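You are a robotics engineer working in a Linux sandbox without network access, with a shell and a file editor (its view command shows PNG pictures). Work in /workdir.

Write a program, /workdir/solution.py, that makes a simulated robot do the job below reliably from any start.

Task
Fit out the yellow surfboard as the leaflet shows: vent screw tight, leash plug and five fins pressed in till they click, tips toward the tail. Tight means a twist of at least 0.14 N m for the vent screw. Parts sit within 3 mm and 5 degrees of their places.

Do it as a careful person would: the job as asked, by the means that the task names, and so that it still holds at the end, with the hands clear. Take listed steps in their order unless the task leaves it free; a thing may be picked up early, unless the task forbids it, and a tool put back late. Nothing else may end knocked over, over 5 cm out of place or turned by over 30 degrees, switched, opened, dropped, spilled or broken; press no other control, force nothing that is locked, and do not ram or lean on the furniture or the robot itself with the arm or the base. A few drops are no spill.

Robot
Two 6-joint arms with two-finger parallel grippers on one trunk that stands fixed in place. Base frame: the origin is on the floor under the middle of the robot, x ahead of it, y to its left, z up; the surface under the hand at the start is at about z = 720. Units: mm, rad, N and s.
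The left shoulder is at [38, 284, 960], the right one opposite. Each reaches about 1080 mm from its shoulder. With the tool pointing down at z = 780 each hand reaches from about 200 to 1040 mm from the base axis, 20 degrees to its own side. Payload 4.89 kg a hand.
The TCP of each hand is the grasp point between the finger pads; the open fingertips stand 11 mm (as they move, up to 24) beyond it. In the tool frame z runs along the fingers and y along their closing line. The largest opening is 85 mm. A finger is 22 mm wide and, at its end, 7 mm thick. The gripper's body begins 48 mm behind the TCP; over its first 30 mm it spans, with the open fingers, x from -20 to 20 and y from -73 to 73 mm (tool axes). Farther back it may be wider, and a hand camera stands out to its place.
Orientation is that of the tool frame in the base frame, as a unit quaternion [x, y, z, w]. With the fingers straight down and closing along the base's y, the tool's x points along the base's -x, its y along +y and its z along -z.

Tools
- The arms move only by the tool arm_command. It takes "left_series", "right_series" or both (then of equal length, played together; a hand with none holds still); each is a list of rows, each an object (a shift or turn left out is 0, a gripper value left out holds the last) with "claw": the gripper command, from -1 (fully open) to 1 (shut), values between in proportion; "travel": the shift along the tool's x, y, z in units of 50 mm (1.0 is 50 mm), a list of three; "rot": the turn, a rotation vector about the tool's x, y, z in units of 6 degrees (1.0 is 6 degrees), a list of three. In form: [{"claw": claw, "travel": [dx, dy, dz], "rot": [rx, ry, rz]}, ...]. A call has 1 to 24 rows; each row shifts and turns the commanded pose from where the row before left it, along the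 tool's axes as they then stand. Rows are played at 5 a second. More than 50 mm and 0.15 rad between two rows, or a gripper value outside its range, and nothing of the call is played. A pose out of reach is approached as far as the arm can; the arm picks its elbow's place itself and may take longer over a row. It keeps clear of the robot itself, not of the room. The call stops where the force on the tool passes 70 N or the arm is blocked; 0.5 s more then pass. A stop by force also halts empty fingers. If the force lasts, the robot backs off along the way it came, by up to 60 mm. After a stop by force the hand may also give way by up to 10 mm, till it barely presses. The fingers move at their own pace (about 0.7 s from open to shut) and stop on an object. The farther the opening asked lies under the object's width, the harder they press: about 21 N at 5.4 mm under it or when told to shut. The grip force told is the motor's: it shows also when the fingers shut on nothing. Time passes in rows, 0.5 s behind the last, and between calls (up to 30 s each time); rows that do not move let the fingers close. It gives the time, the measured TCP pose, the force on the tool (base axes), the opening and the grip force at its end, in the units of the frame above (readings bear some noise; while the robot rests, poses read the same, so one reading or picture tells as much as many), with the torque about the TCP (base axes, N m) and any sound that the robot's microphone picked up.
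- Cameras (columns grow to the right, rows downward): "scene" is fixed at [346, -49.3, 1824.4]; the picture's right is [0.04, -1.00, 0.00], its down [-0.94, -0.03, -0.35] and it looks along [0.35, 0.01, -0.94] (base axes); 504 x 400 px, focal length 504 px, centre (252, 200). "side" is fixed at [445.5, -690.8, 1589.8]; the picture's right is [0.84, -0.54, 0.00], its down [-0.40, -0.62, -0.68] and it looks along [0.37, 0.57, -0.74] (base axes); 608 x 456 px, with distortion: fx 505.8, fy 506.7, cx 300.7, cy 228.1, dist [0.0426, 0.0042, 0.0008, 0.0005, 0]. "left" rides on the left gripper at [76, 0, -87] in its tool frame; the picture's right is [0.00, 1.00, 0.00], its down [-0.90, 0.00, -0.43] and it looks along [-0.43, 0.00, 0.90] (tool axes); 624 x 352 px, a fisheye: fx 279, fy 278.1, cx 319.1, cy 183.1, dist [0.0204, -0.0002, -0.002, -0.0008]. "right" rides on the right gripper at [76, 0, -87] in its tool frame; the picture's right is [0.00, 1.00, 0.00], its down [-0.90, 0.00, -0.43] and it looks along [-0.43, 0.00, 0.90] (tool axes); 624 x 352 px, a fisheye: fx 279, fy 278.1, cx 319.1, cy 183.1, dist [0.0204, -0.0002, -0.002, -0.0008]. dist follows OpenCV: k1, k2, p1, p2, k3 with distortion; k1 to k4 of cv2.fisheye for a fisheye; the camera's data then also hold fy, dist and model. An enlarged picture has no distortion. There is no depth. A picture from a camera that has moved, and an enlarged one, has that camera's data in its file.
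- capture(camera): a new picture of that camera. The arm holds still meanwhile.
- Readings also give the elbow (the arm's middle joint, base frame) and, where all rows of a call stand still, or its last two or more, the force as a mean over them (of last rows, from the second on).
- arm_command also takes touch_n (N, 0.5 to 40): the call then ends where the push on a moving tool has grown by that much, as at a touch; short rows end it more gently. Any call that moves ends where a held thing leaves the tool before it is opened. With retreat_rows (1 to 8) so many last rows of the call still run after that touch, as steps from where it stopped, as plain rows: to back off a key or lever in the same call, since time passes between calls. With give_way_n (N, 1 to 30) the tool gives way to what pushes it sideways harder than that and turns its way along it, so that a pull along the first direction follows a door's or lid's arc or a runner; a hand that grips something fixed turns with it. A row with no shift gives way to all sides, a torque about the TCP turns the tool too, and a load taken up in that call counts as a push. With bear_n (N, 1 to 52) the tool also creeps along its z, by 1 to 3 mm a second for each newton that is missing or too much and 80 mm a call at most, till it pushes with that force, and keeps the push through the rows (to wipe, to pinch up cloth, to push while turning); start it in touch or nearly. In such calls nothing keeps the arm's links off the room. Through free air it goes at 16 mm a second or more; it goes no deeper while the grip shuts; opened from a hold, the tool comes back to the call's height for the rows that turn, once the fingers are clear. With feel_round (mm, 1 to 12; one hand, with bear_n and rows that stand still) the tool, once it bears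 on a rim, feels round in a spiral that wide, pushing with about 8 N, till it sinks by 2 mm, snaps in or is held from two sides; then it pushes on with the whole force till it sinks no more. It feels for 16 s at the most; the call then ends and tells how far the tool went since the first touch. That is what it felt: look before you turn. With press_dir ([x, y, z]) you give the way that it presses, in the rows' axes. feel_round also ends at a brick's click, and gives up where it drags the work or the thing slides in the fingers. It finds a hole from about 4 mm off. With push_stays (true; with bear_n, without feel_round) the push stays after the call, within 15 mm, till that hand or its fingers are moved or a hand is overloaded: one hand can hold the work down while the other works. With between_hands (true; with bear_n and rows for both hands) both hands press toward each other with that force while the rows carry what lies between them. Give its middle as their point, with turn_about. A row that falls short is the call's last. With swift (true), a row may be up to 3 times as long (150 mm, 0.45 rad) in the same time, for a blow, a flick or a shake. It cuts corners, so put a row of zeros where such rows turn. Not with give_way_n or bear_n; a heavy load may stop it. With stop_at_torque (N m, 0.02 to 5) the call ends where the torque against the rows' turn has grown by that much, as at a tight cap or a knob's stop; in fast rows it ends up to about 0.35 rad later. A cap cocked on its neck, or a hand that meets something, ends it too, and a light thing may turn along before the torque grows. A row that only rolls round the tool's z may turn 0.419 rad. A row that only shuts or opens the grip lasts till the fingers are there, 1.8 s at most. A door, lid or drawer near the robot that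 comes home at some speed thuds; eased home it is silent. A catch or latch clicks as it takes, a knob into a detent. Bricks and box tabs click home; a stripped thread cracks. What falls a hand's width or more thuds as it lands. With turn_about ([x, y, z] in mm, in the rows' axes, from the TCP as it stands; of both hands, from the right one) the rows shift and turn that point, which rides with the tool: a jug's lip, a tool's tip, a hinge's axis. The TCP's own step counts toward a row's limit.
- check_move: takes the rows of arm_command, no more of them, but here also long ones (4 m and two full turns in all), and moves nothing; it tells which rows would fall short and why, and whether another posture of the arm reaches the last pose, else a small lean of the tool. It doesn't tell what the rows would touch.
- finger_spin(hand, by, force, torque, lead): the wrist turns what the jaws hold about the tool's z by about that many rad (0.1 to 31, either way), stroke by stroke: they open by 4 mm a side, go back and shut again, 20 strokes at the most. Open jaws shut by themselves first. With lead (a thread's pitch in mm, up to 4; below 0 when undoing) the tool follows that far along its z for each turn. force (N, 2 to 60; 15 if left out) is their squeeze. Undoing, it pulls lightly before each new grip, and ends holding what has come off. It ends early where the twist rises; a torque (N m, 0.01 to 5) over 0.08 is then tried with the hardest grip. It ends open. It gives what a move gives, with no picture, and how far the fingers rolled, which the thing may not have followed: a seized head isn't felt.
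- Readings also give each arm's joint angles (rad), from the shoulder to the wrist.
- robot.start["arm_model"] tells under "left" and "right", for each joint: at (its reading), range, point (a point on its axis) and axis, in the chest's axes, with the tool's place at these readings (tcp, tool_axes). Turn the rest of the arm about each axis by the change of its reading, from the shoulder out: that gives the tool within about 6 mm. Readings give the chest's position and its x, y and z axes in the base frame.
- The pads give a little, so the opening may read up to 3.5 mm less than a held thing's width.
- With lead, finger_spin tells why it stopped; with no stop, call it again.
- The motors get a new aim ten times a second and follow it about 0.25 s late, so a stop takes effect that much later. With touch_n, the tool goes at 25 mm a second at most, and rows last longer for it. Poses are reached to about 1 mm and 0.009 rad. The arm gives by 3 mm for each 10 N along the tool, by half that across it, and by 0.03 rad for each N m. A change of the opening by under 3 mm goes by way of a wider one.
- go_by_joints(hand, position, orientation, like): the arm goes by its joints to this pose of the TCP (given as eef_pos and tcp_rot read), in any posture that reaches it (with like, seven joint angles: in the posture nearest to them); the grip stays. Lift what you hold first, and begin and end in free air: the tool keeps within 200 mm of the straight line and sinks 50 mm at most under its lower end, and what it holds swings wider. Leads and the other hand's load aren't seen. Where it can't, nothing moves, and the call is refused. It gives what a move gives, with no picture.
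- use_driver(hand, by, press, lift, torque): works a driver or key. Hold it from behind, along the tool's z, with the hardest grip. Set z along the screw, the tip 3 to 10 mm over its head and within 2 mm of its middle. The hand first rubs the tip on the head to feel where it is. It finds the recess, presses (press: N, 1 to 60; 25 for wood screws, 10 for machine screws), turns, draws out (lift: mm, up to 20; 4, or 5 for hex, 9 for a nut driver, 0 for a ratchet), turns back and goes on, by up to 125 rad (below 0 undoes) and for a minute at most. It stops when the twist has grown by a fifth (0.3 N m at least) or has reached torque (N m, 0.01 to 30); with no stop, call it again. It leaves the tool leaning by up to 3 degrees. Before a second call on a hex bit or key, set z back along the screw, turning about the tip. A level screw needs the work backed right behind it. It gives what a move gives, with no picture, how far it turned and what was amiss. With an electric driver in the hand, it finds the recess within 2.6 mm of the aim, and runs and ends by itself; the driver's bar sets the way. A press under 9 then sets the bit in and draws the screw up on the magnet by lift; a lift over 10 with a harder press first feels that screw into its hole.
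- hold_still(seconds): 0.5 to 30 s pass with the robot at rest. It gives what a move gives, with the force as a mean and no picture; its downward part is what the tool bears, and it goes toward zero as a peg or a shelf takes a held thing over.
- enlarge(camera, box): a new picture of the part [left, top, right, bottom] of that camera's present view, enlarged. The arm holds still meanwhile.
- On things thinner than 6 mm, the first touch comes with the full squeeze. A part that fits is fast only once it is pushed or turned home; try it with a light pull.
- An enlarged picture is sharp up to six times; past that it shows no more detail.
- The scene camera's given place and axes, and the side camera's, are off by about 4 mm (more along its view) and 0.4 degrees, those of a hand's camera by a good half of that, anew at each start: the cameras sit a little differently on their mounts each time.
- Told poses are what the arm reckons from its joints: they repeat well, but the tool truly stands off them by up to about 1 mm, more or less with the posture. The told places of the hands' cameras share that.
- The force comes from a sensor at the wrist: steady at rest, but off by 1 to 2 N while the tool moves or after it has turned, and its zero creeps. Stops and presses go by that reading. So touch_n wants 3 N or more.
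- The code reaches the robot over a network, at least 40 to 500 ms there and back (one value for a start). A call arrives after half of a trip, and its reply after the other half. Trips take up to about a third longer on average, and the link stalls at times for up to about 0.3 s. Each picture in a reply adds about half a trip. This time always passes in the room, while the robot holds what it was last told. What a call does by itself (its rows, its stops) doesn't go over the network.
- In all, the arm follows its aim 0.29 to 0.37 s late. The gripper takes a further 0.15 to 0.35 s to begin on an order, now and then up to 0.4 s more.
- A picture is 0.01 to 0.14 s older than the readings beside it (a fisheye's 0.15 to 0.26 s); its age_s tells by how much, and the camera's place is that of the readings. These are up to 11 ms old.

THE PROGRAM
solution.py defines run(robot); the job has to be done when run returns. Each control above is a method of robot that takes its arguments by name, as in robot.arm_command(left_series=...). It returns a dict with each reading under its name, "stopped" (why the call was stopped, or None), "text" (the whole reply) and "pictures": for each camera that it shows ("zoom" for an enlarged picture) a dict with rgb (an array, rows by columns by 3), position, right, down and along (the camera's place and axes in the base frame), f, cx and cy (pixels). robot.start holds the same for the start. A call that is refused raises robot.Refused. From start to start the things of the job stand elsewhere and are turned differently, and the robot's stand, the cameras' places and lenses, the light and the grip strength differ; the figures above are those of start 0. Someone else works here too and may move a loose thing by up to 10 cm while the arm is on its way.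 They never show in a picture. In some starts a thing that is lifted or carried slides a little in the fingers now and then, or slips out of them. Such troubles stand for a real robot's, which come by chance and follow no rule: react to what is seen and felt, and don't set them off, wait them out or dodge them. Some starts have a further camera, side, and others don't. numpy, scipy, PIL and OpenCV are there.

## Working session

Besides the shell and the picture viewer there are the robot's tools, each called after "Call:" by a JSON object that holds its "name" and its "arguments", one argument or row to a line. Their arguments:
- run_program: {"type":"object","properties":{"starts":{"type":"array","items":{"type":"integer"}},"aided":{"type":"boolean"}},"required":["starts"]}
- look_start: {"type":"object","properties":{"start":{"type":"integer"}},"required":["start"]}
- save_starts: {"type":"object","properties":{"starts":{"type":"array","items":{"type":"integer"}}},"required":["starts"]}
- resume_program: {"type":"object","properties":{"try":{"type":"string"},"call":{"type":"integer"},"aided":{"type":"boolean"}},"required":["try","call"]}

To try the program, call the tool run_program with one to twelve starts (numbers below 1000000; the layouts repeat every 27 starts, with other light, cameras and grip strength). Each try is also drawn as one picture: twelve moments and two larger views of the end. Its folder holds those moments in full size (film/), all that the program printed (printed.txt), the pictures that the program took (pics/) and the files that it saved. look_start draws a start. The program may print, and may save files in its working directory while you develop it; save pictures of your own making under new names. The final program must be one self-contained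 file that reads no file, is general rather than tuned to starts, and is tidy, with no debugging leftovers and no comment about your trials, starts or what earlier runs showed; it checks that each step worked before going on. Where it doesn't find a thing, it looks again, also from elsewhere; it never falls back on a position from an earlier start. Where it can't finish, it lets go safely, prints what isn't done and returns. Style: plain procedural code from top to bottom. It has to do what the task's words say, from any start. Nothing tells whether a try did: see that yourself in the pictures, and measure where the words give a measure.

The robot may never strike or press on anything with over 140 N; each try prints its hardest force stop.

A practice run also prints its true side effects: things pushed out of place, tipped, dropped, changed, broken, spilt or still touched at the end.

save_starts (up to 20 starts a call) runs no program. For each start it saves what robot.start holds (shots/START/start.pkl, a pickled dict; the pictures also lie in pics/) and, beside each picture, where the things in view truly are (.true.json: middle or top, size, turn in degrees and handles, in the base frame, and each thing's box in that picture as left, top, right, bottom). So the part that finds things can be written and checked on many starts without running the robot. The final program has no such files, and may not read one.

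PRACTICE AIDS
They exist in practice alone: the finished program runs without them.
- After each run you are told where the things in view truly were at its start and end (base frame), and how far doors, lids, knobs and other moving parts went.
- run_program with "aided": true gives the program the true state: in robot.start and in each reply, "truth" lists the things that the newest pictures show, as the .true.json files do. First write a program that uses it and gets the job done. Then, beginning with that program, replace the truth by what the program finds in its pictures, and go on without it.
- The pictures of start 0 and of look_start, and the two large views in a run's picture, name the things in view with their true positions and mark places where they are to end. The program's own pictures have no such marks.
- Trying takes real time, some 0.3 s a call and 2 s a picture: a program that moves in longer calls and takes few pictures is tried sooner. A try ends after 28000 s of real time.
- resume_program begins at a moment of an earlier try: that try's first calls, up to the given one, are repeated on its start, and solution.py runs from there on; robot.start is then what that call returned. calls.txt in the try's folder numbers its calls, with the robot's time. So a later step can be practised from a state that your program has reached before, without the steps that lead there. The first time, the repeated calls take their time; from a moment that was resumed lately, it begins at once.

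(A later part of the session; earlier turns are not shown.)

View /workdir/runs/034_start209/film.png

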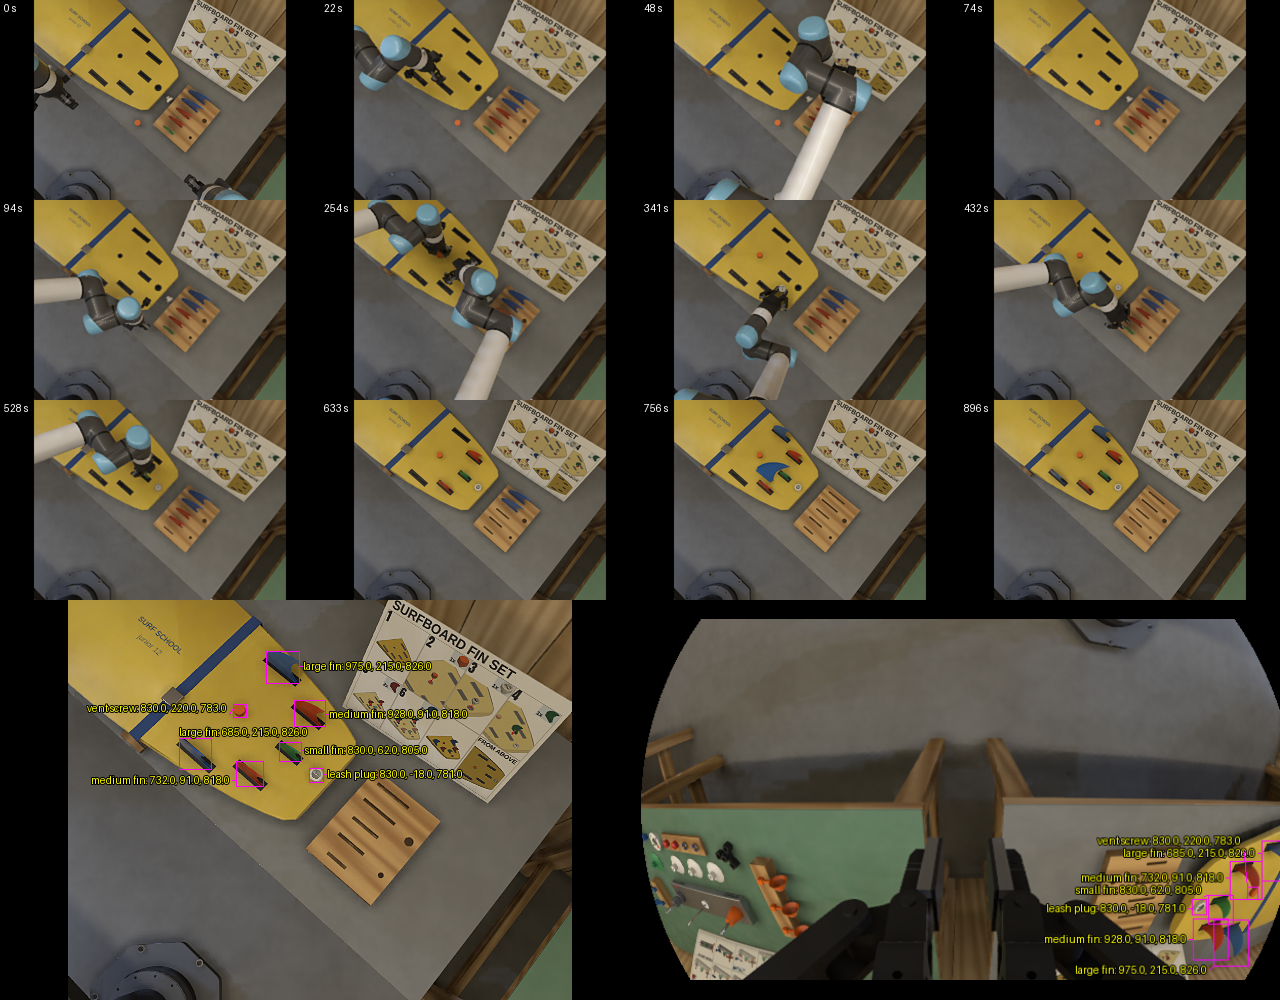

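View /workdir/runs/034_start211/film.png

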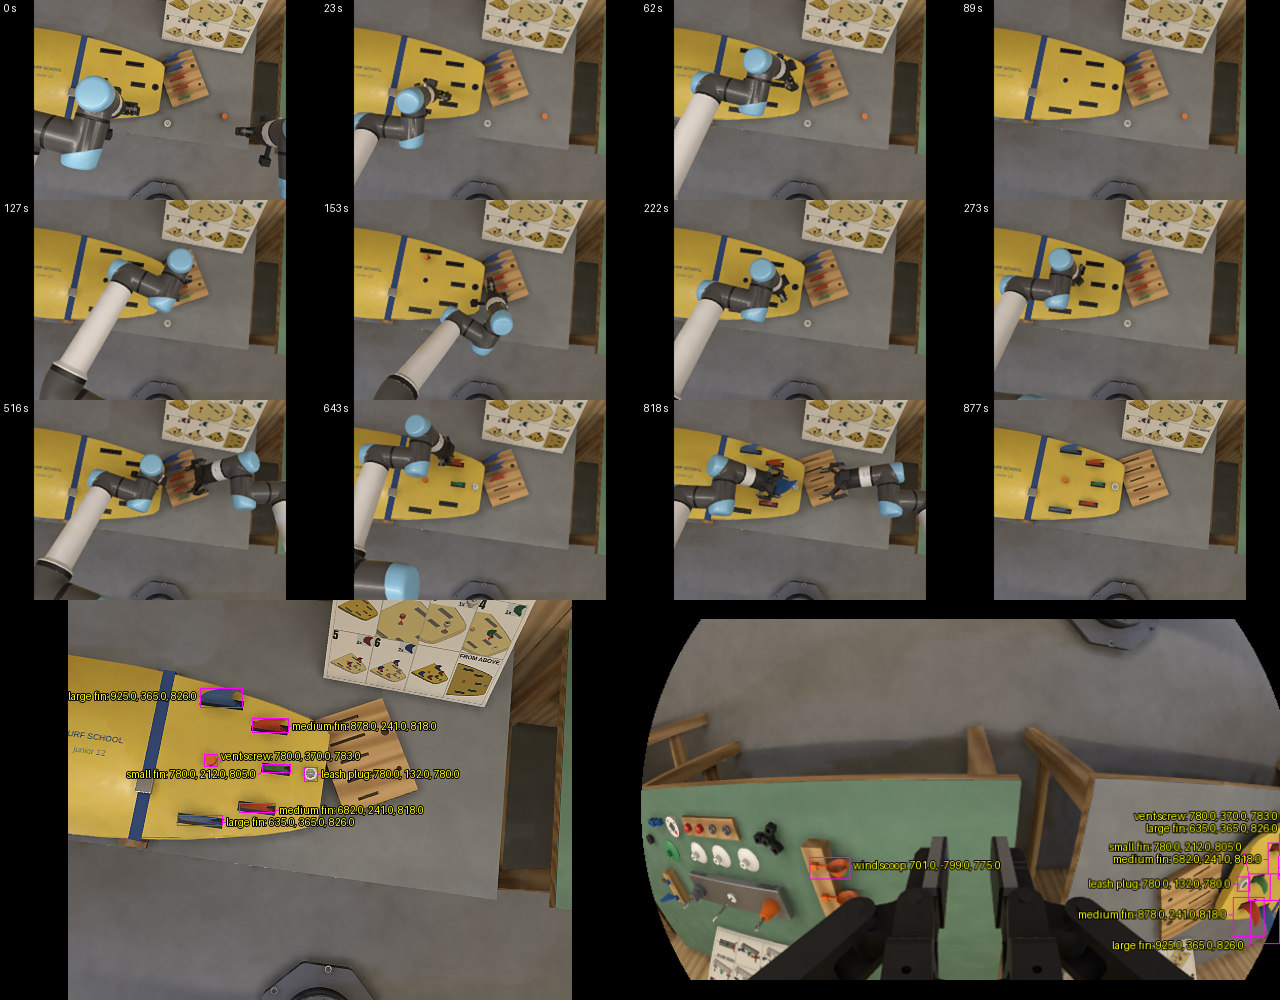

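```bash
cd /workdir && ls runs/034_start209 && head -c 1500 runs/034_start209/calls.txt && echo && grep -n -i -E "finger_spin" runs/034_start2*/calls.txt | cut -c1-260 | head -40
```

```text
calls.txt
film
film.png
pics
printed.txt
solution.py
1 3.5 s arm_command
2 5.8 s arm_command
3 5.8 s capture
4 16.1 s arm_command
5 16.2 s capture
6 19.4 s arm_command
7 19.5 s capture
8 21.7 s arm_command
9 21.7 s capture
10 25.0 s arm_command
11 25.0 s capture
12 30.2 s arm_command
13 36.1 s arm_command
14 37.0 s arm_command
15 37.1 s capture
16 40.3 s arm_command
17 40.4 s capture
18 42.2 s arm_command
19 42.3 s capture
20 45.5 s arm_command
21 45.5 s capture
22 48.2 s arm_command
23 48.3 s enlarge
24 50.9 s arm_command
25 51.0 s enlarge
26 56.2 s arm_command
27 56.3 s capture
28 62.4 s arm_command
29 63.5 s arm_command
30 63.6 s enlarge
31 66.2 s arm_command
32 66.3 s enlarge
33 73.9 s arm_command
34 74.8 s arm_command
35 74.8 s capture
36 80.4 s arm_command
37 80.5 s enlarge
38 83.6 s arm_command
39 83.7 s enlarge
40 88.4 s arm_command
41 90.4 s arm_command
42 90.5 s enlarge
43 91.7 s arm_command
44 94.3 s arm_command
45 96.5 s arm_command
46 98.4 s arm_command
47 104.5 s arm_command
48 108.1 s arm_command
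49 113.9 s arm_command
50 114.0 s enlarge
51 114.2 s enlarge
52 115.5 s arm_command
53 115.6 s enlarge
54 115.9 s enlarge
55 117.4 s arm_command
56 119.2 s arm_command
57 188.2 s finger_spin
58 253.8 s finger_spin
59 289.1 s finger_spin
60 290.7 s arm_command
61 292.2 s arm_command
62 292.3 s enlarge
63 292.4 s enlarge
64 298.6 s arm_command
65 301.4 s arm_command
66 301.4 s enlarge
67 304.7 s arm_command
68 304.7 s enlarge
69 314.8 s arm_command
70 316.3 s arm_command
71 317.8 s arm_command
72 323.1 s arm_command
73 323
runs/034_start204/calls.txt:73:73 235.4 s finger_spin
runs/034_start204/calls.txt:74:74 299.8 s finger_spin
runs/034_start204/calls.txt:75:75 334.9 s finger_spin
runs/034_start205/calls.txt:56:56 195.2 s finger_spin
runs/034_start205/calls.txt:57:57 258.7 s finger_spin
runs/034_start205/calls.txt:58:58 294.6 s finger_spin
runs/034_start206/calls.txt:74:74 241.5 s finger_spin
runs/034_start206/calls.txt:75:75 306.4 s finger_spin
runs/034_start206/calls.txt:76:76 342.5 s finger_spin
runs/034_start207/calls.txt:57:57 187.3 s finger_spin
runs/034_start207/calls.txt:58:58 252.2 s finger_spin
runs/034_start207/calls.txt:59:59 287.7 s finger_spin
runs/034_start208/calls.txt:56:56 203.7 s finger_spin
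runs/034_start208/calls.txt:57:57 265.2 s finger_spin
runs/034_start208/calls.txt:58:58 299.6 s finger_spin
runs/034_start209/calls.txt:57:57 188.2 s finger_spin
runs/034_start209/calls.txt:58:58 253.8 s finger_spin
runs/034_start209/calls.txt:59:59 289.1 s finger_spin
runs/034_start210/calls.txt:85:85 259.6 s finger_spin
runs/034_start210/calls.txt:86:86 323.2 s finger_spin
runs/034_start210/calls.txt:87:87 357.3 s finger_spin
runs/034_start211/calls.txt:124:124 361.8 s finger_spin
runs/034_start211/calls.txt:125:125 427.2 s finger_spin
runs/034_start211/calls.txt:126:126 463.3 s finger_spin
runs/034_start212/calls.txt:130:130 370.3 s finger_spin
runs/034_start212/calls.txt:131:131 435.1 s finger_spin
runs/034_start212/calls.txt:132:132 469.9 s finger_spin
runs/034_start213/calls.txt:60:60 202.6 s finger_spin
runs/034_start213/calls.txt:61:61 268.0 s finger_spin
runs/034_start213/calls.txt:62:62 303.3 s finger_spin
runs/034_start214/calls.txt:58:58 204.1 s finger_spin
runs/034_start214/calls.txt:59:59 268.6 s finger_spin
runs/034_start214/calls.txt:60:60 304.1 s finger_spin
runs/034_start215/calls.txt:77:77 260.2 s finger_spin
runs/034_start215/calls.txt:78:78 323.7 s finger_spin
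runs/034_start215/calls.txt:79:79 359.3 s finger_spin
```

Call:
{"name": "run_program", "arguments": {
  "starts": [216,217,218]
}}

```text
start 216: the program ran to its end; ended at 674 s after 232 calls; force stops 0; side effects: none; picture: runs/035_start216/film.png
truly, at the start (base frame, mm): large fin middle [840.0, -179.0, 786.0], turned -92.0 degrees; large fin middle [790.0, -177.0, 786.0], turned -92.0 degrees; medium fin middle [740.0, -175.0, 777.0], turned -92.0 degrees; medium fin middle [690.0, -174.0, 777.0], turned -92.0 degrees; small fin middle [640.0, -171.0, 765.0], turned -92.0 degrees; leash plug middle [637.0, -351.0, 732.0], turned -138.0 degrees; vent screw middle [946.0, -121.0, 732.0], turned 180.0 degrees; fin holder middle [740.0, -196.0, 731.0], turned -92.0 degrees
truly, at the end (base frame, mm): large fin middle [635.0, 215.0, 826.0], turned -90.0 degrees; large fin middle [925.0, 215.0, 826.0], turned -90.0 degrees; medium fin middle [682.0, 91.0, 818.0], turned -90.0 degrees; medium fin middle [878.0, 91.0, 818.0], turned -90.0 degrees; small fin middle [780.0, 62.0, 805.0], turned -90.0 degrees; leash plug middle [780.0, -18.0, 781.0], turned 89.0 degrees; vent screw middle [780.0, 220.0, 783.0], turned -60.0 degrees
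The board is fitted out.

start 217: the program ran to its end; ended at 697 s after 243 calls; force stops 0; side effects: none; picture: runs/035_start217/film.png
truly, at the start (base frame, mm): large fin middle [825.0, -103.0, 786.0], turned -95.0 degrees; large fin middle [775.0, -99.0, 786.0], turned -95.0 degrees; medium fin middle [725.0, -94.0, 777.0], turned -95.0 degrees; medium fin middle [675.0, -90.0, 777.0], turned -95.0 degrees; small fin middle [625.0, -84.0, 765.0], turned -95.0 degrees; leash plug middle [617.0, 48.0, 732.0], turned -71.0 degrees; vent screw middle [934.0, -127.0, 732.0], turned -52.0 degrees; fin holder middle [723.0, -114.0, 731.0], turned -95.0 degrees
truly, at the end (base frame, mm): large fin middle [635.0, 315.0, 826.0], turned -90.0 degrees; large fin middle [925.0, 315.0, 826.0], turned -90.0 degrees; medium fin middle [682.0, 191.0, 818.0], turned -90.0 degrees; medium fin middle [878.0, 191.0, 818.0], turned -90.0 degrees; small fin middle [780.0, 162.0, 805.0], turned -90.0 degrees; leash plug middle [780.0, 82.0, 781.0], turned -90.0 degrees; vent screw middle [780.0, 320.0, 783.0], turned 114.0 degrees
The board is fitted out.

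start 218: the program ran to its end; ended at 645 s after 229 calls; force stops 0; side effects: none; picture: runs/035_start218/film.png
truly, at the start (base frame, mm): large fin middle [815.0, -163.0, 786.0], turned -97.0 degrees; large fin middle [766.0, -157.0, 786.0], turned -97.0 degrees; medium fin middle [716.0, -150.0, 777.0], turned -97.0 degrees; medium fin middle [667.0, -143.0, 777.0], turned -97.0 degrees; small fin middle [617.0, -136.0, 765.0], turned -97.0 degrees; leash plug middle [617.0, 55.0, 732.0], turned -109.0 degrees; vent screw middle [888.0, -135.0, 732.0], turned -132.0 degrees; fin holder middle [714.0, -170.0, 731.0], turned -97.0 degrees
truly, at the end (base frame, mm): large fin middle [635.0, 265.0, 826.0], turned -90.0 degrees; large fin middle [925.0, 265.0, 826.0], turned -90.0 degrees; medium fin middle [682.0, 141.0, 818.0], turned -90.0 degrees; medium fin middle [878.0, 141.0, 818.0], turned -90.0 degrees; small fin middle [780.0, 112.0, 805.0], turned -90.0 degrees; leash plug middle [780.0, 32.0, 781.0], turned -90.0 degrees; vent screw middle [780.0, 270.0, 783.0], turned 144.0 degrees
The board is fitted out.
```

```bash
cd /workdir && md5sum solution.py runs/03[345]_start*/solution.py | awk '{print $1}' | sort | uniq -c
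echo; grep -h "" runs/03[345]_start*/printed.txt | sort | uniq -c | sort -rn
echo; grep -c "left the fingers" runs/03[345]_start*/printed.txt | grep -v ":0"
echo; grep -n -E "open\(|np\.(load|save)|imwrite|imread|truth" solution.py | head
```

```text
     28 db9e8df0b857d25875f136091a023fb2

     27 The board is fitted out.
      6 Setback: the vent screw left the fingers.
      3 Setback: the large fin left the fingers.
      2 Setback: the medium fin left the fingers.
      2 Setback: the large fin does not find its socket.
      1 Setback: the vent screw sits badly in the fingers.
      1 Setback: the vent screw is not where it was seen.
      1 Setback: the small fin left the fingers.
      1 Setback: the other hand cannot take the large fin.
      1 Setback: the medium fin cannot be made out in the fingers.
      1 Setback: the left hand was stopped: stopped in row 1 (left hand): the held thing left the tool; the commanded pose is now the measured one.
      1 Setback: the leash plug left the fingers.
      1 Setback: the leash plug is not where it was seen.
      1 Setback: the large fin sits badly in the fingers.
      1 Setback: the fingers missed the vent screw.
      1 Setback: the fingers missed the leash plug.
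      1 Setback: no clear way for the left hand.

runs/033_start198/printed.txt:2
runs/033_start203/printed.txt:1
runs/034_start205/printed.txt:1
runs/034_start209/printed.txt:3
runs/034_start210/printed.txt:1
runs/034_start211/printed.txt:3
runs/034_start212/printed.txt:2
```

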